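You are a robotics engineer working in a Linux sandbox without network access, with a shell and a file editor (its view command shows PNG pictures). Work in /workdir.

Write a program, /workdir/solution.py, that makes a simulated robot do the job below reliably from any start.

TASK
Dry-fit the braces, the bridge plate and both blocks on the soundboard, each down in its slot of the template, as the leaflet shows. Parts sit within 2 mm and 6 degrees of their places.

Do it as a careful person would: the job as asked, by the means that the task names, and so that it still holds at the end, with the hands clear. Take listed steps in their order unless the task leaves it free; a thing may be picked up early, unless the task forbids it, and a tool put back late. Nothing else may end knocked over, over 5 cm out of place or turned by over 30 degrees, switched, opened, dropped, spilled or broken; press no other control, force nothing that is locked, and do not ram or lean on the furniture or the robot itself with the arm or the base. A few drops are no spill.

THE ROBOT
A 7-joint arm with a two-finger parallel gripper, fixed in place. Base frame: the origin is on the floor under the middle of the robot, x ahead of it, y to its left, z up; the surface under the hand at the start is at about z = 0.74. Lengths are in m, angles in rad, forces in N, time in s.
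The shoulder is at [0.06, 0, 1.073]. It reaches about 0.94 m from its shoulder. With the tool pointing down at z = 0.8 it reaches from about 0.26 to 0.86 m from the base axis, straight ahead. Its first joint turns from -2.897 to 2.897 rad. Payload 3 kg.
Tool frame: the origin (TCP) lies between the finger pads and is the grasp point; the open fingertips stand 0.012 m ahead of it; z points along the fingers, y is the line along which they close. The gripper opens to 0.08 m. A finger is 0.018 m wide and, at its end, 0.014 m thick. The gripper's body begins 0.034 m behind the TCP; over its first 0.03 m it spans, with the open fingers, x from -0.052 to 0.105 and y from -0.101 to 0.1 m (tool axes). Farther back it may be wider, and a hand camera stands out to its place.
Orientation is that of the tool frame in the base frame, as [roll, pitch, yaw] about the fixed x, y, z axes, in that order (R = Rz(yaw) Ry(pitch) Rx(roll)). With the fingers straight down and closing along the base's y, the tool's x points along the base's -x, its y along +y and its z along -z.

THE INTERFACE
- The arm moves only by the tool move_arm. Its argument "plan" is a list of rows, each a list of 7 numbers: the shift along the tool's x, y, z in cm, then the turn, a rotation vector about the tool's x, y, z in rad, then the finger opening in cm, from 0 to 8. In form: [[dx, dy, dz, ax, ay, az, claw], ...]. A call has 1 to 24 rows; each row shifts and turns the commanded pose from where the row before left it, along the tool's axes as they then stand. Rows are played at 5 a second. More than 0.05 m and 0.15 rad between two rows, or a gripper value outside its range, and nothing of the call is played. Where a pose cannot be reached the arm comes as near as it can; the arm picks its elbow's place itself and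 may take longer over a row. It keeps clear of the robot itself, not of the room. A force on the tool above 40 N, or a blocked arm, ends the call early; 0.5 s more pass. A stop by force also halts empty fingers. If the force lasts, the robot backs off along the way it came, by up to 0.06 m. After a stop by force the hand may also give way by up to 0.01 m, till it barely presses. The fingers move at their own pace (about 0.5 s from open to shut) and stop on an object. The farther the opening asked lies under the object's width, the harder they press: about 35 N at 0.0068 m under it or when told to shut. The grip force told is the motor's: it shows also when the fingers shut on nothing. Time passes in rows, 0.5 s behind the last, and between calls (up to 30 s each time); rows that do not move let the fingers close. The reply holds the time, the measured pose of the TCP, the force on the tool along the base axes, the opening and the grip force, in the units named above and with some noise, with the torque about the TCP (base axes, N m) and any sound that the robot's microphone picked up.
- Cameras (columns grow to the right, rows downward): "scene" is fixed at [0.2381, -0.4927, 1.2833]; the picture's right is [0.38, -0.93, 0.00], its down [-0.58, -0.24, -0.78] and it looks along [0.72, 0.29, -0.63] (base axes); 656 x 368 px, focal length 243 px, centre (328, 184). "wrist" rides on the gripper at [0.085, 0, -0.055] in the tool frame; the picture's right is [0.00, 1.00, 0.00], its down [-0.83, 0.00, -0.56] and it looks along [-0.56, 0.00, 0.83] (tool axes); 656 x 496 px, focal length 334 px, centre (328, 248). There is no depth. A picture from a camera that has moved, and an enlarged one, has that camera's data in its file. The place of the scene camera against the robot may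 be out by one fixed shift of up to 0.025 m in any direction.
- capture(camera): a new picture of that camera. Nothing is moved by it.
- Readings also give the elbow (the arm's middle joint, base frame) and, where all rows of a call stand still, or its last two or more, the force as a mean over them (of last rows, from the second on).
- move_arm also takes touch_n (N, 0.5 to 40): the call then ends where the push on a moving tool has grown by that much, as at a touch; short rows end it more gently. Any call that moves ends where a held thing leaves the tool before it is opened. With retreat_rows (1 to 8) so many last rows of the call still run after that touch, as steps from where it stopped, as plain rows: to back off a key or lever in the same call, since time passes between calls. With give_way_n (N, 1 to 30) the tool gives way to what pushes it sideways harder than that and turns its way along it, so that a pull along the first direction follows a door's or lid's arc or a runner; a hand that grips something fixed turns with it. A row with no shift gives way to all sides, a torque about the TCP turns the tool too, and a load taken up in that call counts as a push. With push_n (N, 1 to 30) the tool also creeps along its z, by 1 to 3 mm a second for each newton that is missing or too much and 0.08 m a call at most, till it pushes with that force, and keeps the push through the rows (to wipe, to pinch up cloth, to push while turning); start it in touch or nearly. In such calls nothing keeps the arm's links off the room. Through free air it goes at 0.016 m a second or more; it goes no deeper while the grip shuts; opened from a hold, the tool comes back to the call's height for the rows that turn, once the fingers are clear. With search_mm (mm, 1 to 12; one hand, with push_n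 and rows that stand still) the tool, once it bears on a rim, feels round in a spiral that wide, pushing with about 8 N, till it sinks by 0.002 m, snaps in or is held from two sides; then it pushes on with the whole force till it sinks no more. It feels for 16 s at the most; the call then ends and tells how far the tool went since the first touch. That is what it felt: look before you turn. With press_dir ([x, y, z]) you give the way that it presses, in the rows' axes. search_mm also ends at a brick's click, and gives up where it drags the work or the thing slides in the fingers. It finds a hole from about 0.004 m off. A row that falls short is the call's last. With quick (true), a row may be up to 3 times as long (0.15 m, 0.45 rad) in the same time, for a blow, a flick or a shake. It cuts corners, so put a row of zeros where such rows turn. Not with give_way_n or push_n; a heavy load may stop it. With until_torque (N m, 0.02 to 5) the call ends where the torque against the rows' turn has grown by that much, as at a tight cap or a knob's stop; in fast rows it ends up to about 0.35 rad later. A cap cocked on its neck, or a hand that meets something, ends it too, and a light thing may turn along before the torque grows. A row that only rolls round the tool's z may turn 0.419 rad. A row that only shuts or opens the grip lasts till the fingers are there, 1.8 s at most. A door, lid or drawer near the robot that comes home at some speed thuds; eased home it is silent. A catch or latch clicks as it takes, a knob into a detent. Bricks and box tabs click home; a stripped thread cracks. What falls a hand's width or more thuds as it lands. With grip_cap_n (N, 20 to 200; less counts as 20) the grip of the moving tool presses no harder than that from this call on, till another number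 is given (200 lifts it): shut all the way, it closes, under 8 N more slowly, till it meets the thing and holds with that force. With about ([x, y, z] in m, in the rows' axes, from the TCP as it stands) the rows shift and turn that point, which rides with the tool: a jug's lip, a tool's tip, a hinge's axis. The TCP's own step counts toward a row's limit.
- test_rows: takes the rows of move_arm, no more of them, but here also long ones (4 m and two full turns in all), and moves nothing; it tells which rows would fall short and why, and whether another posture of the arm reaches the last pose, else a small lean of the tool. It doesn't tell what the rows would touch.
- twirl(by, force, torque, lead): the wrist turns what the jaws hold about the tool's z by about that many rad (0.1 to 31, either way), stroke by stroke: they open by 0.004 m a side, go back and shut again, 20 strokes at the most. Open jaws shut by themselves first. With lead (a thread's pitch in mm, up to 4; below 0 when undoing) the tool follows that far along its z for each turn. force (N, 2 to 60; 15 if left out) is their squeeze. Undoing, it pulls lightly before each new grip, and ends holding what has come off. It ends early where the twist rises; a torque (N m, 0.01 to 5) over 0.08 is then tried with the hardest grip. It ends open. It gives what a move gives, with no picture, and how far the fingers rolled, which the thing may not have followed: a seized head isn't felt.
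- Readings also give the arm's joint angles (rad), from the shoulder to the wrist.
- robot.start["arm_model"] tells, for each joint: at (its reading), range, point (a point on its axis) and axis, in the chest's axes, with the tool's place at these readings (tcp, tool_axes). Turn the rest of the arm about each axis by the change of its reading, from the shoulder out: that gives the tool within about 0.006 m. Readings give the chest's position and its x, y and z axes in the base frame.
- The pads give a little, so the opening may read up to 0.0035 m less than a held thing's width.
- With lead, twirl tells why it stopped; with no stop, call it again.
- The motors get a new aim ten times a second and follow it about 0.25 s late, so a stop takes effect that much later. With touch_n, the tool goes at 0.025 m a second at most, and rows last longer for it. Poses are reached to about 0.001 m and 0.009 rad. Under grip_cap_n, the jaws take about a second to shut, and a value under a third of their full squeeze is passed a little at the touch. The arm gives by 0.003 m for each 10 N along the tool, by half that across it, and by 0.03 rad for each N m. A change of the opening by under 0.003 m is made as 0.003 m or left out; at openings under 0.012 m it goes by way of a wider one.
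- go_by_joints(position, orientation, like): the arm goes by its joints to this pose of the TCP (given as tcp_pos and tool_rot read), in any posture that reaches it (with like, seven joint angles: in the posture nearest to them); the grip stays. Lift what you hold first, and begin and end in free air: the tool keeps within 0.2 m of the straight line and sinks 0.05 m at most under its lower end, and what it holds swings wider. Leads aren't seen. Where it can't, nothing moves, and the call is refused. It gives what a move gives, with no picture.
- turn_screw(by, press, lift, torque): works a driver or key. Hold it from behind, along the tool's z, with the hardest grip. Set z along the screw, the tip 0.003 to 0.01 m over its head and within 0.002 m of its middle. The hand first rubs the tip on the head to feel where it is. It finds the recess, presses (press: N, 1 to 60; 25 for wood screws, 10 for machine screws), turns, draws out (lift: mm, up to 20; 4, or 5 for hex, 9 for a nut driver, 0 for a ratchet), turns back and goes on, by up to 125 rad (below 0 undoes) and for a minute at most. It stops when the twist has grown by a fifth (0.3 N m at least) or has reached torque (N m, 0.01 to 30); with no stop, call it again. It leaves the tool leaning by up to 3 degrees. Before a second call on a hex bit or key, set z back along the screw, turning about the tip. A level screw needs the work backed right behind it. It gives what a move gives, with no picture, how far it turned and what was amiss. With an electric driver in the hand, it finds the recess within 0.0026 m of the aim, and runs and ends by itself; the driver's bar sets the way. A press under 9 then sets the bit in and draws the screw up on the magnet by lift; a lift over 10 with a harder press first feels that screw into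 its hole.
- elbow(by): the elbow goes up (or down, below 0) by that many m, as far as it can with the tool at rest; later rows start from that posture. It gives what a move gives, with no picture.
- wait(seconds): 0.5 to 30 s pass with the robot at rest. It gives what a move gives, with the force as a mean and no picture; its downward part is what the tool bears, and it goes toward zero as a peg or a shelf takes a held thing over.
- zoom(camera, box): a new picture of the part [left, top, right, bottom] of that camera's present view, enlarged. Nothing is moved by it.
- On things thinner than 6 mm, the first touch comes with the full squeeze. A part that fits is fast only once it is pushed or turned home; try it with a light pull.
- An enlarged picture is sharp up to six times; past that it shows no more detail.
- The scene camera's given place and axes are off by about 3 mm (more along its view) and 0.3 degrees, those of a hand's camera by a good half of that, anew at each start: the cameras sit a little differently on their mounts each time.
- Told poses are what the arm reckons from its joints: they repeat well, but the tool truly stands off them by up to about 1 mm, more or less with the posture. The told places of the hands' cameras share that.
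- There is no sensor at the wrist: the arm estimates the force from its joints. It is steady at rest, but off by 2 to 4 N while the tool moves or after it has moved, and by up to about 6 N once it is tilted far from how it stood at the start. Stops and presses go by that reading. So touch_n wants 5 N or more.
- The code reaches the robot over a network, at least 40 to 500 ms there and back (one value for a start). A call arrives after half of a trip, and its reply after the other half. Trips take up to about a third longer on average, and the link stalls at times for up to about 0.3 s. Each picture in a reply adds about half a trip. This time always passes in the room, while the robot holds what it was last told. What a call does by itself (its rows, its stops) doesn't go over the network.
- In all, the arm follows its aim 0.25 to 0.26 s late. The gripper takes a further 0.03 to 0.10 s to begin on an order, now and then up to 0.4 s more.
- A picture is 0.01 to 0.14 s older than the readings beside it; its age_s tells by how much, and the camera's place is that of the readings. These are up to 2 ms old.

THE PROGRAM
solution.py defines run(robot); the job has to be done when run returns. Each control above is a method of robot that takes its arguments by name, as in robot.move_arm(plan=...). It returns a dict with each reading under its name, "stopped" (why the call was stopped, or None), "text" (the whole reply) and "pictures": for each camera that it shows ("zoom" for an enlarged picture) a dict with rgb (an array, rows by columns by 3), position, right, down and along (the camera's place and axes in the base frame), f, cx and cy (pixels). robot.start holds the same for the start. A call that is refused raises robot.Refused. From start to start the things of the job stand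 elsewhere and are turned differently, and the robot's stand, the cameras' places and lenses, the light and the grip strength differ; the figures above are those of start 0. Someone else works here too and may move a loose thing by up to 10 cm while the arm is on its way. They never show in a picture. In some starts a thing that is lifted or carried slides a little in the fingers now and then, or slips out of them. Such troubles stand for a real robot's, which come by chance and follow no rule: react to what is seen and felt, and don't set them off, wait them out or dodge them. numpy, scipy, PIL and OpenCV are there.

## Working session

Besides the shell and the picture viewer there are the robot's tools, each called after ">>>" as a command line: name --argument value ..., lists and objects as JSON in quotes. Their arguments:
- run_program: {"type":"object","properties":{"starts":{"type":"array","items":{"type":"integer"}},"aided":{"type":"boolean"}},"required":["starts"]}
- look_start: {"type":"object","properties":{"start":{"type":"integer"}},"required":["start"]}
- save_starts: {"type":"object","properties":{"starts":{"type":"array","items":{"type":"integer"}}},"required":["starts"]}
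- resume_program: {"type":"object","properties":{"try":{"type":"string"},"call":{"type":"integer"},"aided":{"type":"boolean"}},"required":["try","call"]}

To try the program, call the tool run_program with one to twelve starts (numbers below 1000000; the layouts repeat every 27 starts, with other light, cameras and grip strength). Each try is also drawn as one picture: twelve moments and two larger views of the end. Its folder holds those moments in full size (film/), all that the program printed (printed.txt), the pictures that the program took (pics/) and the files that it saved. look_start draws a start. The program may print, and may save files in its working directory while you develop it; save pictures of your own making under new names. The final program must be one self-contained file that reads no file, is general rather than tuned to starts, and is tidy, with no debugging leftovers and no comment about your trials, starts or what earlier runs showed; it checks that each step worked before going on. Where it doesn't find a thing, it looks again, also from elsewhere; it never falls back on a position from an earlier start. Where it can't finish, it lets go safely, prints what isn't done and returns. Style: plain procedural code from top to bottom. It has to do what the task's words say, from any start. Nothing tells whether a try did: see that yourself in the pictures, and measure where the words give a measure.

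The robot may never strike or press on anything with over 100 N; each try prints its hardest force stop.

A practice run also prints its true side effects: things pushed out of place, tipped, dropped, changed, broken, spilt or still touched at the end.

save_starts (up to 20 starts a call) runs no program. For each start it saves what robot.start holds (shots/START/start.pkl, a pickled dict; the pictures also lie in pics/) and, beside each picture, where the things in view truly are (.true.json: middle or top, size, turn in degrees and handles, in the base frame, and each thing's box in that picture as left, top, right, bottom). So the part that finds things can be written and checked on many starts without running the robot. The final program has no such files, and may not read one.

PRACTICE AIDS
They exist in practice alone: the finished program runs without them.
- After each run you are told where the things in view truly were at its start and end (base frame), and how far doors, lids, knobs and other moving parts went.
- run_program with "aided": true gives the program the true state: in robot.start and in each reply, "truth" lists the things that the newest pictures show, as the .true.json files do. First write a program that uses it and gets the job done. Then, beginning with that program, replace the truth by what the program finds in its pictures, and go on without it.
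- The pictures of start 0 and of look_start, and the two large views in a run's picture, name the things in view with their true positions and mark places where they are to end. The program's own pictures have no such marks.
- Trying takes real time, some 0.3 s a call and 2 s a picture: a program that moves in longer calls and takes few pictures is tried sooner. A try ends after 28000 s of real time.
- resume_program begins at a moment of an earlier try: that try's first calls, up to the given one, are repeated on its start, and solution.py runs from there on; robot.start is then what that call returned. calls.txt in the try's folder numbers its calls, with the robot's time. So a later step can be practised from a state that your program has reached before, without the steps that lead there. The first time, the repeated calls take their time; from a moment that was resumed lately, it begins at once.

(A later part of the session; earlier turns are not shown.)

```bash
cd /workdir; ls; wc -l src/*; cat dev/build.py; cat src/a_const.py src/b_geom.py
```

```text
dev
pics
runs
shots
solution.py
src
src_v1
src_v2
src_v3
src_v4
src_v5
start0
  108 src/a_const.py
  102 src/b_geom.py
  106 src/c_pic.py
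   49 src/d_board.py
  227 src/d_parts.py
  198 src/e_move.py
   65 src/f_cal.py
  167 src/g_plan.py
  243 src/h_hand.py
  238 src/i_job.py
 1503 total
import glob,sys
src=''.join(open(f).read() for f in sorted(glob.glob('/workdir/src/[a-y]_*.py')))
open('/workdir/dev/sol.py','w').write(src+open('/workdir/dev/x_debug.py').read())
if len(sys.argv)>1:
    extra=''.join(open(f).read() for f in sys.argv[1:] if f!='-')
    open('/workdir/solution.py','w').write(src+extra)
print(len(src.splitlines()),'lines')
"""Dry-fit the braces, the bridge plate and the blocks of a guitar top in their template.

Everything is found with the wrist camera. Poses are 4x4 matrices in the base frame. The board's
frame lies on the soundboard at the crossing of the X brace, with y toward the tail. A part's frame
lies in the middle of its underside, with x along it. A "stance" is the hand's x, y, z, heading and
lean; at lean 0 the fingers point down, and the camera rides behind them and looks along the heading.
"""
from dataclasses import dataclass
from itertools import product
from types import SimpleNamespace

import cv2
import numpy as np
from scipy.ndimage import gaussian_filter1d
from scipy.optimize import least_squares
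from scipy.spatial.transform import Rotation

MM = 0.001
DEG = np.pi / 180

# The parts: length, width and height in mm. The notches of the cross braces lie toward their +x.
SIZES = {
    "cross brace": (255, 8, 15), "lower cross brace": (255, 8, 15), "upper cross brace": (255, 8, 15),
    "long tone bar": (165, 7, 13), "short tone bar": (120, 7, 13), "finger brace": (48, 7, 12),
    "transverse bar": (180, 11, 15), "cedar brace": (36, 10, 11),
    "bridge plate": (152, 30, 3), "neck block": (58, 30, 68), "tail block": (58, 18, 68),
}
LYING = " on its side"          # such a part's frame has z up, and its underside faces +y
TOPPLED = "block" + LYING
SIZES |= {kind + LYING: (length, height, width) for kind, (length, width, height) in SIZES.items()}
PLATE_OUTLINE = [(76, 15), (-76, 15), (-76, 12), (-49, -15), (49, -15), (76, 12)]
PALE_WOOD = ("cross brace", "long tone bar", "short tone bar", "finger brace", "transverse bar", "bridge plate")
RED_WOOD = ("cedar brace", "neck block", "tail block")
NOTCH_AT = 42.5 * MM
RISER = 13 * MM                 # the plate waits on a rest of this height
RISER_SPAN = [(-43, 43), (-20, 20), (-13, 0)]

# The template's slots in the leaflet's order: part, x and y in mm, direction in degrees.
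SLOTS = [
    ("bridge plate", 0, 77, 0),
    ("lower cross brace", -30.05, 30.05, -45), ("upper cross brace", 30.05, 30.05, -135),
    ("long tone bar", 5, 126, 13), ("short tone bar", -24, 154, 13),
    ("finger brace", 107.83, 61.87, -45), ("finger brace", 79.55, 33.59, -45), ("finger brace", 51.27, 5.3, -45),
    ("finger brace", -51.27, 5.3, 45), ("finger brace", -79.55, 33.59, 45), ("finger brace", -107.83, 61.87, 45),
    ("transverse bar", 0, -122, 0),
    ("cedar brace", 52, -91, 90), ("cedar brace", -52, -91, 90),
    ("cedar brace", 57, -153, 0), ("cedar brace", -57, -153, 0),
    ("neck block", 0, -172, 0), ("tail block", 0, 207, 0),
]
TEMPLATE = 3 * MM               # thickness of the template
BOARD = 21 * MM                 # height of the soundboard's face over the bench
LINE_OUT = 1.68 * MM            # a dark line runs this far outside each part's place
BOARD_SPAN = [(-157, 157), (-210, 241), (-21, 3)]
BODY = [(25, -187), (63, -175), (83, -165), (98, -150), (104, -135), (106, -115), (103, -95), (96, -75),
        (89, -55), (88, -41), (91, -25), (101, -5), (116, 15), (129, 35), (137, 55), (142, 75), (143.5, 105),
        (139, 135), (131, 155), (117, 175), (94, 195), (72, 205), (45, 213), (0, 218)]
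SOUNDHOLE = (0, -72, 35)

# The hand, in the tool frame.
TIP = 12 * MM
CAMERA_AT = np.array([85, 0, -55]) * MM
CAMERA_TILT = 0.597
FINGER_SHAPE = [        # convex pieces, in mm, with y from the pad's face
    [(x, y, z) for x in (-9.6, 9.6) for y, z in ((0.5, 11), (11, 12), (0.5, -4), (15, -7))],
    [(x, y, z) for x, y, z in [(11, 7, -4), (11, 15, -4), (13, 10, -34), (13, 28, -22), (13, 28, -34)]
     for x in (-x, x)],
]
HAND_SPANS = [          # boxes in mm: body, camera, its bracket, connector, flange, wrist
    [(-22, 22), (-102, 102), (-60, -33)], [(-32, 32), (-104, 104), (-105, -52)],
    [(75, 117), (-22, 22), (-100, -51)], [(0, 100), (-22, 22), (-110, -66)],
    [(-55, 0), (-20, 20), (-88, -47)], [(-46, 46), (-46, 46), (-260, -100)],
]
FINGER_SPANS = [(9.5, 0, 14, (-7, 12)), (11.5, 4, 21, (-14, -7)), (12.5, 4, 28, (-34, -14))]
UPPER_ARM, FOREARM, WRIST_BACK, WRIST_ASIDE, ARM_REACH = 0.3266, 0.3928, 0.207, 0.088, 0.715
LEAST_BEND = 18 * DEG           # with the hand more nearly in line with the forearm, the wrist flips over
HOME, HOME_POSTURE = np.array([0.56, 0, 1.02, 0, 0]), [0, 0.3, 0, 1.8, 0, 1.0, -0.8]
LEANS = np.array([0, -8, 8, -16, 16, -24, 24, 30, -32, -40]) * DEG
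TWIST_RANGE = (-110 * DEG, 200 * DEG)

# What the hand keeps out of, in the board's frame, in mm: the wall beyond the tail, the back wall,
# the pedal board with its pedals and their knobs, and the leaflet, which leans back from behind the board.
FURNITURE = [
    [(-700, 500), (620, 700), (-21, 900)], [(420, 500), (-1200, 700), (-21, 900)],
    [(79, 230), (-1200, -494), (-21, 5)], [(83, 230), (-1200, -503), (-21, 67)], [(102, 230), (-1200, -515), (-21, 87)],
]
LEAFLET_PLACE = [(160, 400), (-200, 220), (-21, -20)]
FAR_SIDE = 235 * MM         # what looks like a part behind this line is a drawing on the leaflet
PARKING = [(-300, 150), (-480, 540)]
LEAFLET_FOOT, LEAFLET_LEAN, LEAFLET_SPAN = 178 * MM, 28 * DEG, [(0, 60), (-290, 370), (0, 310)]

CELL = 1.5 * MM         # grid of the views from above
RESTING = [5 * MM, 5 * MM, 0.2 * MM, 1e-4, 1e-4, 0.1]       # how far a first guess of a pose may be off
IN_HAND = [3 * MM, MM, 0.02 * MM, 1e-4, 1e-4, 0.01]
FALLEN = [8 * MM, 8 * MM, 3 * MM, 0.03, 0.05, 0.2]
SEEN_WELL = 0.8         # a part is measured only within a ball of this size that hangs under the camera
HOVER = 55 * MM
IN_VIEW = 81 * MM       # the camera sees the end of a held part up to this far behind the fingers
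# The fingertips' way over a lying brace that they roll upright, in its frame and in multiples of its thickness.
ROLL_PATH = np.array([(0, 0.43, -0.14), (0, 0.86, -0.5), (0, 1.3, -0.57), (0, 2.6, -0.57)])

ATTEMPTS = 9            # for each slot
TIME_LIMIT = 3600       # s, for the whole job

# Views of the bench: the point looked at in the board's frame and its distance in mm, heading and tilt in degrees.
SURVEY = [(0, -350, 360, -90, 15), (0, 420, 340, 90, 25), (-220, -100, 330, 0, 10), (170, -350, 280, -20, 25),
          (-120, -420, 280, 0, 10), (100, 400, 340, 20, 15), (-200, 300, 340, 0, 10), (150, -420, 260, -90, 30),
          (200, -300, 300, 140, 5), (0, 480, 260, 90, 15)]
BOARD_VIEWS = [(0, 20, 330, 0, 10), (0, 100, 220, 0, 15), (0, -110, 220, 0, 15)]


# ---------------------------------------------------------------- geometry

def frame(position=(0, 0, 0), turn=(0, 0, 0)):
    """The pose with this position and this rotation vector."""
    pose = np.eye(4)
    pose[:3, :3] = cv2.Rodrigues(np.array(turn, float))[0]
    pose[:3, 3] = position
    return pose


def inverse(pose):
    return np.linalg.inv(pose)


def apply(pose, points):
    return np.asarray(points, float) @ pose[:3, :3].T + pose[:3, 3]


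def heading(pose):
    return np.arctan2(pose[1, 0], pose[0, 0])


def wrap(angle):
    return (angle + np.pi) % (2 * np.pi) - np.pi


def tool_pose(stance):
    return frame(stance[:3], (0, 0, stance[3])) @ frame(turn=(0, np.pi - stance[4], 0))


def stance_of(pose):
    """The stance nearest to a tool pose, with the heading on the turn that the last joint can make."""
    middle = np.arctan2(pose[1, 3], pose[0, 3]) + 45 * DEG
    yaw = middle + wrap(np.arctan2(-pose[0, 1], pose[1, 1]) - middle)
    lean = np.arctan2(pose[:2, 2] @ [np.cos(yaw), np.sin(yaw)], -pose[2, 2])
    return np.r_[pose[:3, 3], yaw, lean]


def span_corners(span):
    return np.array([(x, y, z) for x in span[0] for y in span[1] for z in span[2]]) * MM


def family(kind):
    """The name that a part goes by before its notch and the way it lies are known."""
    return kind.removesuffix(LYING).removeprefix("lower ").removeprefix("upper ")


def footprint(kind):
    """The outline of a part's underside, counter-clockwise."""
    length, width, _ = SIZES[kind]
    if kind == "bridge plate":
        return np.array(PLATE_OUTLINE) * MM
    return np.array([(length, width), (-length, width), (-length, -width), (length, -width)]) * MM / 2


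def lying_frame(kind):
    """The frame of a standing part in the frame that it has on its side."""
    _, width, height = SIZES[kind]
    return frame((0, width * MM / 2, height * MM / 2), (np.pi / 2, 0, 0))


def corners(kind):
    """The corners of a part. Braces and blocks have bevelled tops, braces also tapered ends."""
    length, width, height = SIZES[kind]
    if LYING in kind:
        return apply(lying_frame(kind), corners(kind.removesuffix(LYING)))
    if kind == "bridge plate":
        return np.array([(x, y, z) for x, y in footprint(kind) for z in (0, height * MM)])
    end, side = length / 2, width / 2
    if "block" in kind:
        quarter = [(end, side, 0), (end, side, height - 1.2), (end - 1.2, side - 1.2, height)]
    else:
        quarter = [(x, y, z) for x, top in ((end, 4.4), (end - min(45, 0.255 * length), height))
                   for y, z in ((side, 0), (side, top - 1.5), (side - 1.2, top))]
    return np.array([(a * x, b * y, z) for a in (-1, 1) for b in (-1, 1) for x, y, z in quarter]) * MM


def slot_pose(slot):
    """Where a slot's part belongs, in the board's frame."""
    return frame((slot[1] * MM, slot[2] * MM, 0), (0, 0, slot[3] * DEG))


def template_lines():
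    """Points on the template's dark lines, and the lines' directions, in the board's frame."""
    outlines = [apply(slot_pose(s), np.pad(footprint(s[0]), ((0, 0), (0, 1))))[:, :2] for s in SLOTS]
    points, directions = [], []
    for outline in outlines:
        others = [(o / MM).astype(np.float32) for o in outlines if o is not outline]
        for a, b in zip(outline, np.roll(outline, -1, 0)):
            length = np.linalg.norm(b - a)
            along = (b - a) / length
            for s in np.linspace(MM, length - MM, max(3, int(length / (3 * MM)))):
                p = a + s * along + LINE_OUT * np.array([along[1], -along[0]])
                if all(cv2.pointPolygonTest(o, tuple(p / MM), True) < -4 for o in others):
                    points.append((*p, TEMPLATE))
                    directions.append((*along, 0))
    return np.array(points), np.array(directions)


LINE_POINTS, LINE_DIRECTIONS = template_lines()
```

```bash
cd /workdir; cat src/i_job.py src/h_hand.py
```

```text
# ---------------------------------------------------------------- the job

def candidates(job, kind):
    """The loose parts that are, or may be, of a kind."""
    return [p for p in job.parts if p.slot is None and p.kind in (kind, family(kind))]


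def missing(job):
    """The kinds of which fewer parts are known than the template takes."""
    found, wanted = [family(p.kind) for p in job.parts], [family(slot[0]) for slot in SLOTS]
    return [kind for kind in dict.fromkeys(wanted) if found.count(kind) < wanted.count(kind)]


def survey_view(job, view):
    x, y, distance, yaw, tilt = view
    point = apply(job.board, (x * MM, y * MM, -BOARD))
    return look_at(job, point, distance * MM, heading(job.board) + yaw * DEG, tilt * DEG)


def survey(job, kinds):
    """Look over the bench, from one place after another, till every part of these kinds is known."""
    for view in SURVEY:
        if set(kinds) & set(missing(job)):
            update_parts(job, survey_view(job, view))


def read_notch(job, part):
    """Look at a cross brace from the side to tell which of the two it is and where its notch lies."""
    for tilt, turn in ((35, 0), (48, 0), (40, np.pi)):
        pic = side_view(job, part, tilt, turn)
        update_parts(job, pic)
        for other in candidates(job, "cross brace"):
            sight = apply(inverse(other.pose), pic.camera[:3, 3])
            found = notch_side(pic, other) if other.seen is pic and abs(sight[1]) > 0.4 * sight[2] else None
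            if found:
                other.kind, other.pose = found[0], other.pose @ frame(turn=(0, 0, np.pi * (found[1] < 0)))
        if part.kind != "cross brace" or part not in job.parts:
            return


def first_grasp(job, options, serves):
    """The best of these grasps or, if parts are in its way, the first grasp that clears them away."""
    tried, waiting = [], [o.part for o in serves]
    for option in sorted(options, key=lambda o: o.cost + 14 * len(o.blockers)):
        if not option.blockers:
            option.serves = serves
            return option
        if len(serves) < 2 and option.blockers not in tried and not any(p.slot or p in waiting for p in option.blockers):
            tried.append(option.blockers)
            clearing = [first_grasp(job, pick_options(job, p), serves + [option]) for p in option.blockers]
            if all(clearing):
                return min(clearing, key=lambda o: o.cost)
    return None


def find_stray(job, kind, spot):
    """Look for a part that may lie anywhere and any way round: first about a spot, then all over."""
    close, best = max(0.17, SIZES[kind][0] * MM), (None, 0.3)
    for view in [None] + BOARD_VIEWS[:1] + SURVEY:
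        pic = survey_view(job, view) if view else look_at(job, spot, 0.28, np.arctan2(spot[1], spot[0]), 0)
        known = list(job.parts)
        update_parts(job, pic)
        # What seems to be the part is looked at again, from straight above.
        job.parts = [p for p in job.parts if p in known or p.kind != kind]
        for middle, *_ in stray_patches(job, pic, kind, spot)[:3]:
            found = fit_stray(job, look_at(job, middle, close, np.arctan2(middle[1], middle[0]), 0), kind, middle)
            best = max(best, found, key=lambda f: f[1])
            if best[1] > 0.6:
                return best[0]
        if view and best[0]:
            break
    return best[0]


def rescue(job, part, shift_first):
    """Make one move toward standing a part on the free bench. Tells whether there was any to make."""
    if LYING in part.kind and "block" not in part.kind and not part.stray and roll_up(job, part):
        return True
    option = first_grasp(job, pick_options(job, part), [])
    if (shift_first or option is None) and shift_clear(job, part):
        return True
    if option:
        job.claw = float(option.opening)
        if not (travel(job, raised(option.stance, HOVER)) and pick(job, option) and park(job)):
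            job.failed.append(option.stance)
            give_up_hold(job)
    return option is not None


def recover(job, kind, spot, slot):
    """Find a part that isn't where it should be, and see to it that it stands on the bench again or in the slot."""
    for attempt in range(8):
        part = find_stray(job, kind, spot) if job.time < TIME_LIMIT else None
        if part is None:
            debug("not found")
            return
        debug("found", part.kind, inverse(job.board) @ part.pose, part.stray)
        # A block's ends look alike: one that has toppled is taken to have its underside toward where it stood.
        if part.kind.endswith(TOPPLED) and apply(inverse(part.pose), job.stood_at)[1] < 0:
            part.pose = part.pose @ frame(turn=(0, 0, np.pi))
        job.parts.append(part)
        if not (part.stray or LYING in part.kind) or settle(job, part, slot) or not rescue(job, part, attempt % 3 == 2):
            return
        if part.kind.endswith(TOPPLED):
            job.stood_at = apply(part.pose, (0, 1, 0))
        spot = part.pose[:3, 3]
        job.parts.remove(part)


def next_move(job, slot, parts, facing=None):
    """The grasp to make next: one that takes a part to the slot, or else one that makes this possible."""
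    options = [option for part in parts for option in pick_options(job, part)]
    plan_fitting(job, options, slot)
    for option in options:
        option.cost += 5 * (facing is not None and abs(option.stance[3] - facing) > 1)
    return first_grasp(job, options, [])


def approach(job, slot, option):
    """Go above the part that is to be gripped, check it by sight and settle the grasp. None if it isn't there."""
    for _ in range(4):
        part, above = option.part, raised(option.stance, HOVER)
        job.claw = float(option.opening)
        if not travel(job, above):
            return option, False
        pic = snap(job)
        update_parts(job, pic)
        if part.seen is not pic:
            debug("not confirmed")
            return option, False
        better = next_move(job, slot, [part] if part.kind == slot[0] else candidates(job, slot[0]), above[3])
        if better is None:
            return option, False
        option, change = better, raised(better.stance, HOVER) - above
        if option.part is part and np.linalg.norm(change[3:]) < 0.45:
            return option, np.linalg.norm(change[:3]) < 15 * MM or travel(job, above + change)
        debug("replanned")
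    return option, False


def loose_parts(job, slot):
    """The loose parts that belong in a slot; they are looked for if none is known."""
    kind = slot[0]
    if not candidates(job, kind):
        survey(job, [family(kind)])
    if not candidates(job, kind):
        recover(job, family(kind), job.board[:3, 3], slot)
    for part in candidates(job, kind):
        if part.kind == "cross brace" and part in job.parts:
            read_notch(job, part)
    return [p for p in candidates(job, kind) if p.kind == kind]


def look_again(job, part, slot):
    """Forget where a part was taken to be, and find it anew."""
    job.parts = [p for p in job.parts if p is not part]
    if family(part.kind) in missing(job):
        recover(job, family(part.kind), part.pose[:3, 3], slot)


def attempt_slot(job, slot):
    """Make one move toward filling a slot: fit its part, or clear the way for that."""
    parts = loose_parts(job, slot)
    option = next_move(job, slot, parts)
    if option is None:
        debug("no plan")
        for part in parts[:1]:
            shift_clear(job, part)
            look_again(job, part, slot)
        if not parts:
            job.parts = [p for p in job.parts if p.slot or family(p.kind) != family(slot[0])]
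        return
    debug("plan", option.part.kind, option.hold, option.cost, option.goal is not None)
    straighten_arm(job)
    option, ready = approach(job, slot, option)
    part, job.stood_at = option.part, option.part.pose[:3, 3]
    if ready and pick(job, option) and (park(job) if option.goal is None else insert(job, option)):
        if option.goal is None:
            return
        if sits_in_slot(job, side_view(job, part), part):
            part.slot = slot
            return
    elif ready:
        debug("TROUBLE", job.opening / MM)
        give_up_hold(job)
    job.failed.append(option.stance)
    look_again(job, part, slot)


def filled(job, slot):
    return any(p.slot is slot for p in job.parts)


def fill(job, slot):
    """Put the right part into a slot. Tells whether it sits there."""
    debug("slot", slot)
    for _ in range(ATTEMPTS):
        if filled(job, slot) or job.time > TIME_LIMIT:
            break
        try:
            attempt_slot(job, slot)
        except (job.robot.Refused, ValueError, cv2.error) as error:
            print(f"A move with the {slot[0]} was broken off: {error}")
            take_stand(job)
            give_up_hold(job)
    return filled(job, slot)


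def inspect(job):
    """Look over the whole template, and closely at each part in doubt. Tells whether all sit in their slots."""
    debug("slot", ("end",))
    pics, all_sit = [survey_view(job, view) for view in BOARD_VIEWS], True
    for part in [p for p in job.parts if p.slot]:
        sits = [sits_in_slot(job, pic, part) for pic in pics]
        for tilt, turn in ((40, 0), (20, np.pi)):
            if not any(sits):
                sits.append(sits_in_slot(job, side_view(job, part, tilt, turn), part))
        if False in sits and not any(sits):
            slot, part.slot, all_sit = part.slot, None, False
            look_again(job, part, slot)
    return all_sit


def run(robot):
    job = new_job(robot)
    if not (find_board(job) and calibrate(job)):
        move(job, [raised(job.stance, 50 * MM)])
        print("Nothing is fitted: the template was not found.")
        return
    survey(job, missing(job))
    for _ in range(3):
        if not all(fill(job, slot) for slot in SLOTS) or inspect(job):
            break
    travel(job, HOME)
    left = [slot[0] for slot in SLOTS if not filled(job, slot)]
    print("Not fitted: " + ", ".join(left) if left else "All parts sit in their slots.")


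# ---------------------------------------------------------------- picking and placing

def holding(job):
    return -4 * MM < job.opening - job.width < 3 * MM


def touch_down(job, stance, past):
    """Go down to a stance and a little past it, till something is touched, and ease off."""
    move(job, [raised(stance, -past)], MM, touch_n=8)
    move(job, [raised(stance, job.tool[2, 3] - stance[2] + MM)])


def pick(job, option):
    """Go down from above a part, grip it and lift it."""
    part, stance = option.part, option.stance
    job.claw, job.width, job.waiting = float(option.opening), option.width, option.serves
    if move(job, [raised(stance, 20 * MM)], 10 * MM, touch_n=8):
        move(job, [stance], 2 * MM, touch_n=8)
    if job.tool[2, 3] < stance[2] + 3 * MM:
        if not set_claw(job, 0):
            set_claw(job, 0)        # fingertips that catch on the bench halt the fingers
        if not option.fits and option.width / 2 < job.opening < option.opening - 4 * MM:
            job.width = job.opening
        if holding(job):
            if part.kind == "bridge plate" and job.riser is None and not part.stray:
                job.riser = part.pose
            part.kind, part.pose = option.kind, option.squeezed
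            job.held, job.grip = part, inverse(job.tool) @ part.pose
            return move(job, [raised(stance, 25 * MM)], 8 * MM) and holding(job)
    return False


def let_go(job):
    """Open the fingers a little and rise straight up."""
    if job.held:
        job.held.pose = job.tool @ job.grip
    job.held = None
    set_claw(job, min(0.08, max(job.width, job.opening) + 6 * MM))
    move(job, [raised(job.stance, 45 * MM)], 10 * MM)


def locate_held(job, pic):
    """Measure how the part lies in the fingers. Tells whether it still lies as it was gripped."""
    kind, expected = job.held.kind, job.tool @ job.grip
    hidden = cover(pic, [body(p) for p in job.parts if p is not job.held], 1)
    pose, share, agree = fit_part(pic, kind, expected, hidden, IN_HAND, [4 * MM, 2 * MM, MM, MM])
    debug("held", inverse(expected) @ pose, share, agree, end_signs(pic, kind, pose, hidden))
    job.grip = inverse(job.tool) @ pose
    ends = "block" in kind or end_signs(pic, kind, pose, hidden).min() >= 0
    return agree > 0.7 and ends and np.linalg.norm(pose[:3, 3] - expected[:3, 3]) < 3 * MM


def seen_board(job, pic):
    """The board's pose as this picture shows it, if it shows enough of the template's lines."""
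    bodies = [apply(job.tool @ job.grip, corners(p.kind)) if p is job.held else body(p) for p in job.parts]
    hidden = cover(pic, bodies, 1)
    board, count = fit_template(pic, job.board, hidden, [MM] * 3 + [0.002] * 3, [2.5 * MM, 1.5 * MM, MM])
    debug("board", inverse(job.board) @ board, count)
    return board if count >= 35 else job.board


def feel_in(job, stance, slack=0.2 * MM):
    """If the hand stands higher than a stance, press lightly and feel round till the part has dropped into its slot."""
    for enough in (slack, 1.6 * MM):
        if job.tool[2, 3] - stance[2] > enough and job.opening > 3 * MM:
            reply = job.robot.move_arm(plan=[[0] * 7] * 3, push_n=12, search_mm=3)
            if not reply["stopped"]:
                # The arm is still sprung against the slot; a stop at a touch takes that off.
                reply = job.robot.move_arm(plan=[[0, 0, 0.1, 0, 0, 0, 0]] * 8, touch_n=2)
            note(job, reply)
            take_stand(job)
            debug("feel", (job.tool[:3, 3] - stance[:3]).round(4) / MM)


def insert(job, option):
    """Bring the held part over its slot, aim it by sight, lower it into the slot and let go.

    The plate is no thicker than the template: the fingertips stop on that, and the plate drops the rest.
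    """
    part, in_board = option.part, inverse(job.board) @ option.goal
    plate = part.kind == "bridge plate"
    for allowed in (5.5 * MM if plate else 2.5 * MM, 6.5 * MM):
        if not (travel(job, raised(stance_of(option.goal @ inverse(job.grip)), 19 * MM)) and holding(job)):
            return False
        pic = snap(job)
        if not locate_held(job, pic):
            return False
        goal = seen_board(job, pic) @ in_board
        stance = stance_of(goal @ inverse(job.grip))
        move(job, [raised(stance, 16 * MM)], 1.5 * MM)
        touch_down(job, stance, 2 * MM)
        debug("down", inverse(goal) @ job.tool @ job.grip)
        if not plate:
            feel_in(job, stance, (1.2 if "block" in part.kind else 0.2) * MM)
        if job.tool[2, 3] - stance[2] < allowed and holding(job):
            let_go(job)
            part.pose = option.goal
            return True
    return False


def park(job):
    """Set the held part down on a free place of the bench."""
    part, hold = job.held, inverse(job.grip)
    for place in parking_places(job, part, hold, job.width + 8 * MM):
        stance = stance_of(place @ hold)
        way = find_way(job, raised(stance, 15 * MM))
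        if way:
            if not (holding(job) and move(job, way) and holding(job)):
                return False
            touch_down(job, stance, 10 * MM)
            held = holding(job)
            let_go(job)
            part.pose, part.stray = place, False
            return held
    return False


def give_up_hold(job):
    """Free the hand after a failed step: whatever it still holds is first lowered till it rests."""
    if job.held and job.opening > 3 * MM and not park(job) and job.held and job.opening > 3 * MM:
        touch_down(job, job.stance, job.stance[2] - job.board[2, 3] + BOARD)
    let_go(job)


def sits_in_slot(job, pic, part):
    """Whether a picture shows a part down in its slot; None if it shows too little of it."""
    goal = seen_board(job, pic) @ inverse(job.board) @ part.pose
    hidden = cover(pic, [body(p) for p in job.parts if p is not part], 1)
    pose, share, agree = fit_part(pic, part.kind, goal, hidden, RESTING, [6 * MM, 4 * MM, 2 * MM, MM], 2.5 * MM)
    off = np.linalg.norm(apply(pose, corners(part.kind)) - apply(goal, corners(part.kind)), axis=1).max()
    debug("seated", part, inverse(goal) @ pose, off / MM, share, agree)
    return None if share < 0.3 else bool(agree > 0.85 and off < (2.3 if "block" in part.kind else 1.7) * MM)


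def side_view(job, part, tilt=40, turn=0):
    """A picture of a part from across its length."""
    length, _, height = np.array(SIZES[part.kind]) * MM
    across = wrap(2 * heading(part.pose) + 100 * DEG) / 2 + 40 * DEG
    return look_at(job, apply(part.pose, (0, 0, height / 2)), 0.15 + 0.25 * length + height, across + turn, tilt * DEG)


def settle(job, part, slot):
    """If a part lies at its slot, see whether it is down in it. The plate is pressed home if it isn't."""
    pose, kind = part.pose, part.kind
    for goal in slot_goals(job, slot) * (kind in (slot[0], family(slot[0]))):
        apart = min(np.abs(apply(pose @ frame(turn=(0, 0, turn)), corners(kind)) - apply(goal, corners(kind))).max()
                    for turn in (0, np.pi)[:1 + (kind != "bridge plate")])
        if apart < 6 * MM:
            part.kind, part.pose = slot[0], goal
            if kind == "bridge plate":
                stance = fingertip_stance(apply(goal, (0, 0, TEMPLATE)), heading(goal) + 90 * DEG, 0)
                if press(job, part, stance, []):
                    feel_in(job, stance)
                    move(job, [raised(job.stance, 45 * MM)], 10 * MM)
            if sits_in_slot(job, side_view(job, part), part):
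                part.slot, part.stray = slot, False
                return True
            part.kind, part.pose = kind, pose
            break
    return False


# ---------------------------------------------------------------- shifting what can't be gripped

def fingertip_stance(point, yaw, lean):
    """The stance in which the lowest edge of the shut fingertips lies on a point."""
    return stance_of(tool_pose(np.r_[point, yaw, lean]) @ frame((-np.sign(lean) * 9 * MM, 0, -TIP)))


def set_tips(job, part, stance, shifts):
    """Bring the shut fingertips over a stance, if the hand has room there and for some shifts from there."""
    stances = [stance] + [stance + np.r_[shift, 0, 0] for shift in shifts]
    fixed, loose, _ = hand_gaps(job, stances, 0, part)
    if min(fixed.min(), loose.min(initial=1)) < 2 * MM or not all(in_reach(job, s) for s in stances):
        return False
    job.claw = 0
    return travel(job, raised(stance, 18 * MM))


def press(job, part, stance, shifts):
    """Set the shut fingertips on a part. Tells whether they touch it."""
    return set_tips(job, part, stance, shifts) and not move(job, [raised(stance, -10 * MM)], MM, touch_n=6)


def stroke(job, part, stance, shifts):
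    """Press the shut fingertips on a part and draw them along. Tells whether that was done."""
    if not press(job, part, stance, shifts):
        return False
    pressed = raised(stance, job.tool[2, 3] - stance[2] - MM)
    move(job, [pressed] + [pressed + np.r_[shift, 0, 0] for shift in shifts], 4 * MM, touch_n=25)
    move(job, [raised(job.stance, 45 * MM)], 10 * MM)
    return True


def roll_up(job, part):
    """Try to stand a lying brace up: press on it near its underside and roll it over that edge."""
    _, width, height = np.array(SIZES[part.kind]) * MM
    moved = frame(part.pose[:3, 1] * 20 * MM) @ part.pose
    if gaps([moved], [part_box(part.kind, np.eye(4))], obstacles(job, part)[1:]).min() < 5 * MM:
        return False
    point, shifts = apply(part.pose, (0, width / 2 - 0.4 * height, height)), height * ROLL_PATH @ part.pose[:3, :3].T
    return any(stroke(job, part, fingertip_stance(point, heading(part.pose) + way * 90 * DEG, way * 10 * DEG), shifts)
               for way in (1, -1))


def shove(job, part, shift):
    """Push a low part along at its foot, with the shut fingers behind it. Tells whether that was done."""
    way, middle = shift / np.linalg.norm(shift), part.pose[:3, 3]
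    behind = middle + way * (((body(part) - middle) @ way).min() - 13 * MM) + (0, 0, 1.5 * MM)
    for turn in (0, np.pi):
        stance = fingertip_stance(behind, np.arctan2(way[1], way[0]) + turn, 0)
        if set_tips(job, part, stance, [shift / 2, shift]) and move(job, [stance], 2 * MM, touch_n=8):
            move(job, [stance + np.r_[shift + 4 * MM * way, 0, 0]], 4 * MM, touch_n=12)
            back = job.stance - np.r_[4 * MM * way, 0, 0]
            move(job, [back, raised(back, 45 * MM)], 10 * MM)
            return True
    return False


def helpful_shifts(job, part, ways):
    """The shifts in these directions from a part's length that take it to where it can be gripped, the shortest first."""
    own, others = [part_box(part.kind, np.eye(4))], obstacles(job, part)[1:]
    allowed = np.minimum(gaps([part.pose], own, others)[0] - 0.5 * MM, 3 * MM)
    for distance, way in product((25, 50, 100, 150), ways):
        shift = apply(frame(turn=(0, 0, heading(part.pose) + way * DEG)), (distance * MM, 0, 0))
        path = [frame(share * shift) @ part.pose for share in np.linspace(0.1, 1, 10)]
        if (on_free_bench(job, path[-1][:3, 3]) and np.all(gaps(path, own, others) > allowed)
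                and any(o.blockers in ([], [part]) for o in pick_options(job, Part(part.kind, path[-1])))):
            yield shift


def shift_clear(job, part):
    """Push a part to where it can be gripped, or else draw it there: lengthwise first, as a brace tips over sideways."""
    length, _, height = np.array(SIZES[part.kind]) * MM
    if height < 16 * MM and any(shove(job, part, shift) for shift in helpful_shifts(job, part, (90, -90, 0, 180))):
        return True
    return any(stroke(job, part, fingertip_stance(apply(part.pose, (x * length, 0, height)), yaw * DEG, lean * DEG),
                      [shift / 2, shift])
               for ways in ((0, 180), (90, -90, 45, -45, 135, -135)) for shift in helpful_shifts(job, part, ways)
               for lean, x, yaw in product((0, 15, -15), (0, 0.2, -0.2), range(0, 360, 45)))
```

```bash
cd /workdir; cat src/g_plan.py src/e_move.py
```

```text
# ---------------------------------------------------------------- choosing grasps

def grasp(part, hold, squeezed, width, opening, fits, cost):
    """A way to grip a part.

    Once gripped, the part has the pose squeezed, and hold is the tool's pose in that frame. fits tells whether
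    the part can go into its slot like that; serves lists the grasps that this one makes room for.
    """
    return SimpleNamespace(part=part, kind=part.kind, hold=hold, squeezed=squeezed, stance=stance_of(squeezed @ hold),
                           width=width * MM, opening=opening * MM, fits=fits, cost=cost, goal=None, serves=[])


def tip_heights(part, on_rest, tight, lean, skew, endways):
    """How far over a part's underside the lowest point of the fingertips may be, in mm."""
    height, steep = SIZES[part.kind][2], abs(lean) < 0.2
    if part.kind == "bridge plate":
        return [tips for tips in [-0.3] * int(steep) + [-3, -6, -9] * on_rest if not skew or tips + 18 * abs(np.sin(lean)) < 1.5]
    if part.kind.endswith("block"):
        return [height - 28] + [height - 17] * (tight and not steep) if abs(skew) < 0.5 else []
    if endways:
        return [] if skew else [1.5]
    if part.stray or LYING in part.kind or not steep:
        return [2]
    return [4.8] + [height - 7] * (tight and height > 12)


def breadth(part, fingers):
    """How far apart, in mm, fingers about a level frame have to be to pass a part."""
    outline = np.pad(footprint(part.kind), ((0, 0), (0, 1)))
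    x, y, _ = apply(inverse(fingers) @ part.pose, np.linspace(outline, np.roll(outline, -1, 0), 100)).T / MM
    return round(2 * abs(y[abs(x) < 10]).max(), 1)


def grasps(part, on_rest, spare):
    """The ways to grip a part with so many mm to spare between the fingers. A skew grip turns it as it closes."""
    length, width, _ = SIZES[part.kind]
    block, plate, ready = "block" in part.kind, part.kind == "bridge plate", not part.stray and LYING not in part.kind
    most = 48 if plate else 19 if block else length / 2 - 0.7 * min(45, 0.255 * length)
    offsets = np.linspace(-most, most, 5 if block else 2 * int(min(most / 3, 12)) + 1)
    places = [(s, yaw, width) for s in offsets for yaw in (0, 180)] + [(0, yaw, length) for yaw in (90, -90) if length < 70]
    skews = np.array((0, -10, 10, -20, 20, -30, 30) if plate else (0, -20, 20, -40, 40) if length < 70 else (0,)) * DEG
    for (s, yaw, held), skew in product(places, skews):
        # A finger that meets one of the plate's slanted ends would drive it away.
        if plate and abs(s) + 0.3 * abs(skew) / DEG > most + 0.1:
            continue
        # On its rest the plate has to turn about a point near its middle, or it would tip off.
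        pivot, endways = 0.3 * s if on_rest else s, held != width
        squeezed = part.pose @ frame((pivot * MM, 0, 0), (0, 0, skew)) @ frame((-pivot * MM, 0, 0))
        opening = breadth(part, squeezed @ frame((s * MM, 0, 0), (0, 0, yaw * DEG))) + spare
        for lean in LEANS:
            for tips in tip_heights(part, on_rest, spare < 8, lean, skew, endways):
                hold = tool_pose(np.r_[s * MM, 0, (tips + 9 * abs(np.sin(lean))) * MM, yaw * DEG, lean]) @ frame((0, 0, -TIP))
                fits = ready and abs(lean) < 0.2 and (block or not endways) and not (plate and (skew or tips < -1))
                cost = abs(lean) / 0.15 + abs(skew) / 0.08 + abs(s) / (0.25 * length) + 2 * endways + min(tips, 0) / 6
                yield grasp(part, hold, squeezed, held, opening, fits, cost + 8 - spare)


def righting_grasps(part, spare):
    """The ways to grip a toppled block at a slant near its top, so that the hand can turn it upright."""
    length, height, width = SIZES[part.kind]
    for lean in (45, 40) * part.kind.endswith(TOPPLED):
        hold = tool_pose(np.r_[0, (16.5 - width / 2) * MM, (height - 10) * MM, -90 * DEG, lean * DEG])
        option = grasp(part, hold, part.pose @ lying_frame(part.kind), length, length + 2 * spare, False, -lean / 5 - spare)
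        option.kind = family(part.kind)
        yield option


def hand_gaps(job, stances, opening, part):
    """How near the hand comes to the fixed things and to each other part, in each stance."""
    tools, riders = [tool_pose(s) for s in stances], hand_boxes(opening)
    bench, board, *others = fixed_boxes(job)
    tips, rest = riders[:2], riders[2:]
    fixed = gaps(tools, rest, [bench, board] + others).min(1)
    beside_board = body(part)[:, 2].min() < job.board[2, 3] - 5 * MM
    fixed = np.minimum(fixed, gaps(tools, tips, others + [board] * bool(beside_board)).min(1))
    near = [p for p in job.parts if p is not part and np.linalg.norm(p.pose[:2, 3] - part.pose[:2, 3]) < 0.35]
    return fixed, gaps(tools, riders, [part_box(p.kind, p.pose) for p in near] + [bench])[:, :-1], near


def squeeze_cost(gap):
    return np.where(gap > 1.5 * MM, np.maximum(0, 7 * MM - gap) / MM, np.inf)


def pick_options(job, part):
    """All grasps of a part that the arm reaches, with their costs and the parts that are in their way."""
    on_rest = job.riser is None and bool(part.pose[2, 3] - job.board[2, 3] + BOARD > RISER - 2 * MM) and not part.stray
    found = []
    for spare in (8, 4.5):
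        options = [o for o in (*grasps(part, on_rest, spare), *righting_grasps(part, spare))
                   if o.opening <= 0.08 and in_reach(job, o.stance) and in_reach(job, raised(o.stance, HOVER))]
        for opening in {o.opening for o in options}:
            group = [o for o in options if o.opening == opening]
            fixed, loose, near = hand_gaps(job, [o.stance for o in group], opening, part)
            for option, to_fixed, to_loose in zip(group, fixed, loose):
                option.blockers = [p for p, gap in zip(near, to_loose) if gap <= 1.5 * MM]
                option.cost += squeeze_cost(min([to_fixed, *to_loose[to_loose > 1.5 * MM]]))
                option.cost += max(0, 4 - reach_left(job, option.stance) / (3 * MM))
                option.cost += 4 * sum(np.allclose(option.stance, s, 0, 0.012) for s in job.failed)
        found += [o for o in options if np.isfinite(o.cost)]
        if any(o.cost < 4 and not o.blockers for o in found):
            break
    return sorted(found, key=lambda o: o.cost)


def slot_goals(job, slot):
    """The poses that a slot's part may end in."""
    pose = job.board @ slot_pose(slot)
    one_way = slot[0] == "bridge plate" or "cross" in slot[0]
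    return [pose] if one_way else [pose, pose @ frame(turn=(0, 0, np.pi))]


def plan_fitting(job, options, slot):
    """Give each grasp the goal to which it can take its part straight away, if any, and add the cost of that."""
    extra = np.full(len(options), np.inf)
    for goal in slot_goals(job, slot):
        stances = [stance_of(goal @ option.hold) for option in options]
        usable = [i for i, stance in enumerate(stances) if options[i].fits and in_reach(job, stance)
                  and apply(inverse(options[i].hold), corners(slot[0]))[:, 0].max() < IN_VIEW]
        for width in {options[i].width for i in usable}:
            group = [i for i in usable if options[i].width == width][:80]
            ghost = Part(slot[0], goal)
            fixed, loose, _ = hand_gaps(job, [stances[i] for i in group], width + 6 * MM, ghost)
            for i, gap in zip(group, np.column_stack([fixed, loose]).min(1)):
                cost = squeeze_cost(gap + MM) + abs(stances[i][3] - options[i].stance[3]) / 3
                if cost < extra[i]:
                    extra[i], options[i].goal = cost, goal
    for option, cost in zip(options, extra):
        option.cost += cost if option.goal is not None else 30 if slot[0] == "bridge plate" else 12


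def on_free_bench(job, points):
    """Whether points lie over the stretch of the bench where parts may be set down."""
    low, high = np.array(PARKING).T * MM
    places = apply(inverse(job.board), points)[..., :2]
    return np.all((places > low) & (places < high))


def parking_places(job, part, hold, opening):
    """Free places on the bench for a part that is held like this, the best first.

    At a good place the part can be gripped anew from either end, and it is in the way of no waiting grasp.
    """
    length, _, height = np.array(SIZES[part.kind]) * MM
    others = obstacles(job, part)[1:]
    others += [(tool_pose(o.stance) @ pose, half) for o in job.waiting for pose, half in hand_boxes(o.opening)]
    low, high = np.array(PARKING).T * MM
    places = np.array([job.board @ frame((x, y, -BOARD), (0, 0, turn * DEG)) for turn in range(0, 360, 45)
                       for x in np.arange(low[0], high[0], 0.03) for y in np.arange(low[1], high[1], 0.04)])
    room = gaps(places, [part_box(part.kind, np.eye(4))], others).min(1)
    ends = [(-length / 2, 0, 0), (length / 2, 0, 0)]
    usable = np.array([free > 15 * MM and 0.5 < np.hypot(*p[:2, 3]) < 0.79 and on_free_bench(job, apply(p, ends))
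                       and in_reach(job, stance_of(p @ hold)) for p, free in zip(places, room)])
    turned = np.array([stance_of(p @ hold)[3] for p in places]) - stance_of(part.pose @ hold)[3]
    away = np.linalg.norm(places[:, :2, 3] - part.pose[:2, 3], axis=1)
    score = np.minimum(room, 0.04 + height) - 0.03 * away - 0.004 * abs(turned) - ~usable
    best = np.argsort(-score)[:400]
    places, score, usable = places[best], score[best], usable[best]
    usable &= gaps(places @ hold, hand_boxes(opening), others).min(1) > 10 * MM
    regrips = [o.squeezed @ o.hold for o in righting_grasps(Part(part.kind, np.eye(4)), 0)] or [
        tool_pose((x, 0, max(height - 16 * MM, 14 * MM), yaw, 0)) for x, yaw in ((-length / 4, 0), (length / 4, np.pi))]
    for regrip in regrips:
        tools = places @ regrip
        clear = gaps(tools, hand_boxes(opening), others).min(1) > 5 * MM
        score += 0.03 * (clear & [in_reach(job, stance_of(tool)) for tool in tools])
    return [places[i] for i in np.argsort(-score) if usable[i]][:12]


# ---------------------------------------------------------------- room for the hand

def box(pose, span):
    """A box as its middle's pose and its half sizes."""
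    span = np.array(span) * MM
    return pose @ frame(span.mean(1)), (span[:, 1] - span[:, 0]) / 2


def part_box(kind, pose):
    length, width, height = SIZES[kind]
    return box(pose, [(-length / 2, length / 2), (-width / 2, width / 2), (0, height)])


def hand_boxes(opening):
    half = opening / MM / 2
    fingers = [[(-x, x), sorted((side * (half + inner), side * (half + outer))), heights]
               for x, inner, outer, heights in FINGER_SPANS for side in (-1, 1)]
    return [box(np.eye(4), span) for span in fingers + HAND_SPANS]


def fixed_boxes(job):
    leaflet = job.board @ frame((LEAFLET_FOOT, 0, -BOARD), (0, LEAFLET_LEAN, 0))
    bench = [(-900, 500), (-1200, 700), (-90, -BOARD / MM)]
    boxes = [box(job.board, span) for span in [bench, BOARD_SPAN] + FURNITURE] + [box(leaflet, LEAFLET_SPAN)]
    return boxes if job.riser is None else boxes + [box(job.riser, RISER_SPAN)]


def obstacles(job, but):
    """The boxes of the bench, the other fixed things, and all parts but one."""
    return fixed_boxes(job) + [part_box(p.kind, p.pose) for p in job.parts if p is not but]


def gaps(tools, riders, boxes):
    """The gap between each of some boxes and those that ride on the tool, for each tool pose."""
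    mine = (np.array(tools)[:, None] @ np.array([b[0] for b in riders]))[:, :, None]
    relative = inverse(np.array([b[0] for b in boxes])) @ mine
    turn, shift = relative[..., :3, :3], relative[..., :3, 3]
    own, other = np.array([b[1] for b in riders])[:, None], np.array([b[1] for b in boxes])
    base, columns = np.eye(3), np.moveaxis(turn, -1, 0)
    widest = np.full(shift.shape[:-1], -np.inf)
    for axis in [*base, *columns, *(np.cross(b, c) for b in base for c in columns)]:
        axis = np.broadcast_to(axis, shift.shape)
        norm = np.linalg.norm(axis, axis=-1)
        room = (abs((axis * shift).sum(-1)) - (abs(axis) * other).sum(-1)
                - (abs(np.einsum("...i,...ij->...j", axis, turn)) * own).sum(-1))
        widest = np.maximum(widest, np.where(norm > 0.05, room / np.maximum(norm, 0.05), -np.inf))
    return widest.min(1)


def reach_left(job, stance):
    """How much farther the arm could stretch there; -1 if its wrist or its last joint can't take that stance."""
    x, y, z = apply(inverse(tool_pose(stance)), job.shoulder)
    aside, back = np.hypot(x, y) - WRIST_ASIDE, -z - WRIST_BACK
    span = np.hypot(aside, back)
    if not 0.25 < span < ARM_REACH:
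        return -1
    bend = np.arctan2(aside, back) - np.arccos((FOREARM ** 2 + span ** 2 - UPPER_ARM ** 2) / (2 * FOREARM * span))
    facing = stance[3] - np.arctan2(stance[1], stance[0] - job.shoulder[0])
    twist = facing + wrap(np.arctan2(y, x) - facing)
    return ARM_REACH - span if bend > LEAST_BEND and TWIST_RANGE[0] < twist < TWIST_RANGE[1] else -1


def in_reach(job, stance):
    return reach_left(job, stance) > 0


# ---------------------------------------------------------------- moving

def note(job, reply):
    job.tool = frame(reply["tcp_pos"], Rotation.from_euler("xyz", reply["tool_rot"]).as_rotvec())
    job.opening, job.joints, job.time = reply["opening"], reply["joint angles"], reply["t"]


def take_stand(job):
    """Count further moves from where the hand is now."""
    job.aim, job.stance = job.tool, stance_of(job.tool)


def between(start, waypoints, step, turn_step):
    """Stances along straight lines through the waypoints."""
    stances = []
    for goal in waypoints:
        count = max(1, np.linalg.norm(goal[:3] - start[:3]) / step, np.linalg.norm(goal[3:] - start[3:]) / turn_step)
        stances.extend(np.linspace(start, goal, int(np.ceil(count - 1e-6)) + 1)[1:])
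        start = goal
    return stances


def lag(job, pose):
    """The shift and the turn by which the hand misses a pose; None if it hasn't got there at all."""
    miss = inverse(pose) @ job.tool
    shift, turn = miss[:3, 3], Rotation.from_matrix(miss[:3, :3]).as_rotvec()
    return np.array([shift, turn]) if np.linalg.norm(shift) < 6 * MM and np.linalg.norm(turn) < 0.05 else None


def move(job, waypoints, step=35 * MM, **options):
    """Move through the waypoints. Tells whether the hand got to the end without a stop."""
    stances = between(job.stance, waypoints, step, 0.13)
    for first in range(0, len(stances), 24):
        poses = [job.aim] + [tool_pose(s) for s in stances[first:first + 24]]
        shifts = [inverse(a) @ b for a, b in zip(poses, poses[1:])]
        rows = [[*map(float, s[:3, 3] * 100), *map(float, Rotation.from_matrix(s[:3, :3]).as_rotvec()), job.claw * 100]
                for s in shifts]
        reply = job.robot.move_arm(plan=rows, **options)
        note(job, reply)
        if not reply["stopped"] and lag(job, poses[-1]) is None:
            note(job, job.robot.wait(seconds=1))
        if reply["stopped"] or lag(job, poses[-1]) is None:
            take_stand(job)
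            return False
        # The rows are relative, so the aim is kept from drifting away from the readings.
        job.aim, job.stance = poses[-1] @ frame(*0.2 * lag(job, poses[-1])), stances[first:first + 24][-1]
    return True


def raised(stance, by):
    return stance + (0, 0, by, 0, 0)


def set_claw(job, opening):
    job.claw = float(opening)
    return move(job, [job.stance])


def highest(job, stance, level):
    """The stance raised as near to a level as the arm reaches."""
    lifted = (raised(stance, by) for by in np.linspace(level - stance[2], 0, 10))
    return next((s for s in lifted if in_reach(job, s)), stance)


def clearance(job, stances):
    """How near the hand and what it holds come to anything in these stances."""
    riders = hand_boxes(max(job.opening, job.claw))
    if job.held:
        riders.append(part_box(job.held.kind, job.grip))
    return gaps([tool_pose(s) for s in stances], riders, obstacles(job, job.held)).min()


def find_way(job, goal):
    """Waypoints up, across and down to a stance, as low as is clear for the hand and what it holds, or None.

    Where the straight way won't do, the hand makes its turn nearer to the robot.
    """
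    best, most_room = None, min(0, clearance(job, [raised(job.stance, 0.1)]) - 2 * MM)
    for rise, (radius, leaning) in product((0, 15, 30, 50, 80, 120, 170), [(None, 1), *product((0.68, 0.58), (0, 1))]):
        level = max(job.stance[2], goal[2]) + rise * MM
        way = [highest(job, end, level) for end in (job.stance, goal)]
        if radius:
            middle = (job.stance + goal)[:2]
            way[1:1] = [np.r_[middle * radius / np.linalg.norm(middle), level, end[3], leaning * end[4]] for end in way]
        stances = between(way[0], way[1:], 20 * MM, 0.1)
        if all(in_reach(job, s) for s in stances[2:]) and (room := clearance(job, stances)) > most_room + MM:
            best, most_room = way + [goal], room
        if most_room > 10 * MM:
            break
    return best


def travel(job, goal):
    way = find_way(job, goal)
    return way is not None and move(job, way)


def straighten_arm(job):
    """The elbow wanders sideways from move to move: bring it back up before a joint comes to its end."""
    if abs(job.joints[2]) < 0.8 and abs(job.joints[4]) < 1.6 and job.joints[5] > 0.1:
        return
    if not travel(job, HOME):
        move(job, [raised(job.stance, HOME[2] - job.stance[2]), HOME])
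    if np.linalg.norm(job.tool[:3, 3] - HOME[:3]) < 0.07:
        try:
            note(job, job.robot.go_by_joints(position=HOME[:3].tolist(), orientation=[np.pi, 0, np.pi], like=HOME_POSTURE))
        except job.robot.Refused:
            return
        take_stand(job)


def view_stance(point, distance, yaw, tilt):
    """The stance from which the camera looks at a point, along a heading and tilted up from straight down."""
    stance = np.r_[0, 0, 0, yaw, tilt - CAMERA_TILT]
    along = np.array([np.sin(tilt) * np.cos(yaw), np.sin(tilt) * np.sin(yaw), -np.cos(tilt)])
    stance[:3] = point - distance * along - apply(tool_pose(stance), CAMERA_AT)
    return stance_of(tool_pose(stance))


def look_at(job, point, distance, yaw, tilt):
    """A picture of a point, taken from as near to the wanted view as the arm reaches."""
    job.claw = 0.08
    straighten_arm(job)
    for turn, extra in product((0, 0.5, -0.5, 1, -1, 2, -2), (0, 0.2, 0.4, 0.6)):
        stance = view_stance(point, distance, yaw + turn, tilt + extra)
        way = in_reach(job, stance) and clearance(job, [stance]) > 12 * MM and find_way(job, stance)
        if way:
            move(job, way)
            break
    return snap(job)
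```

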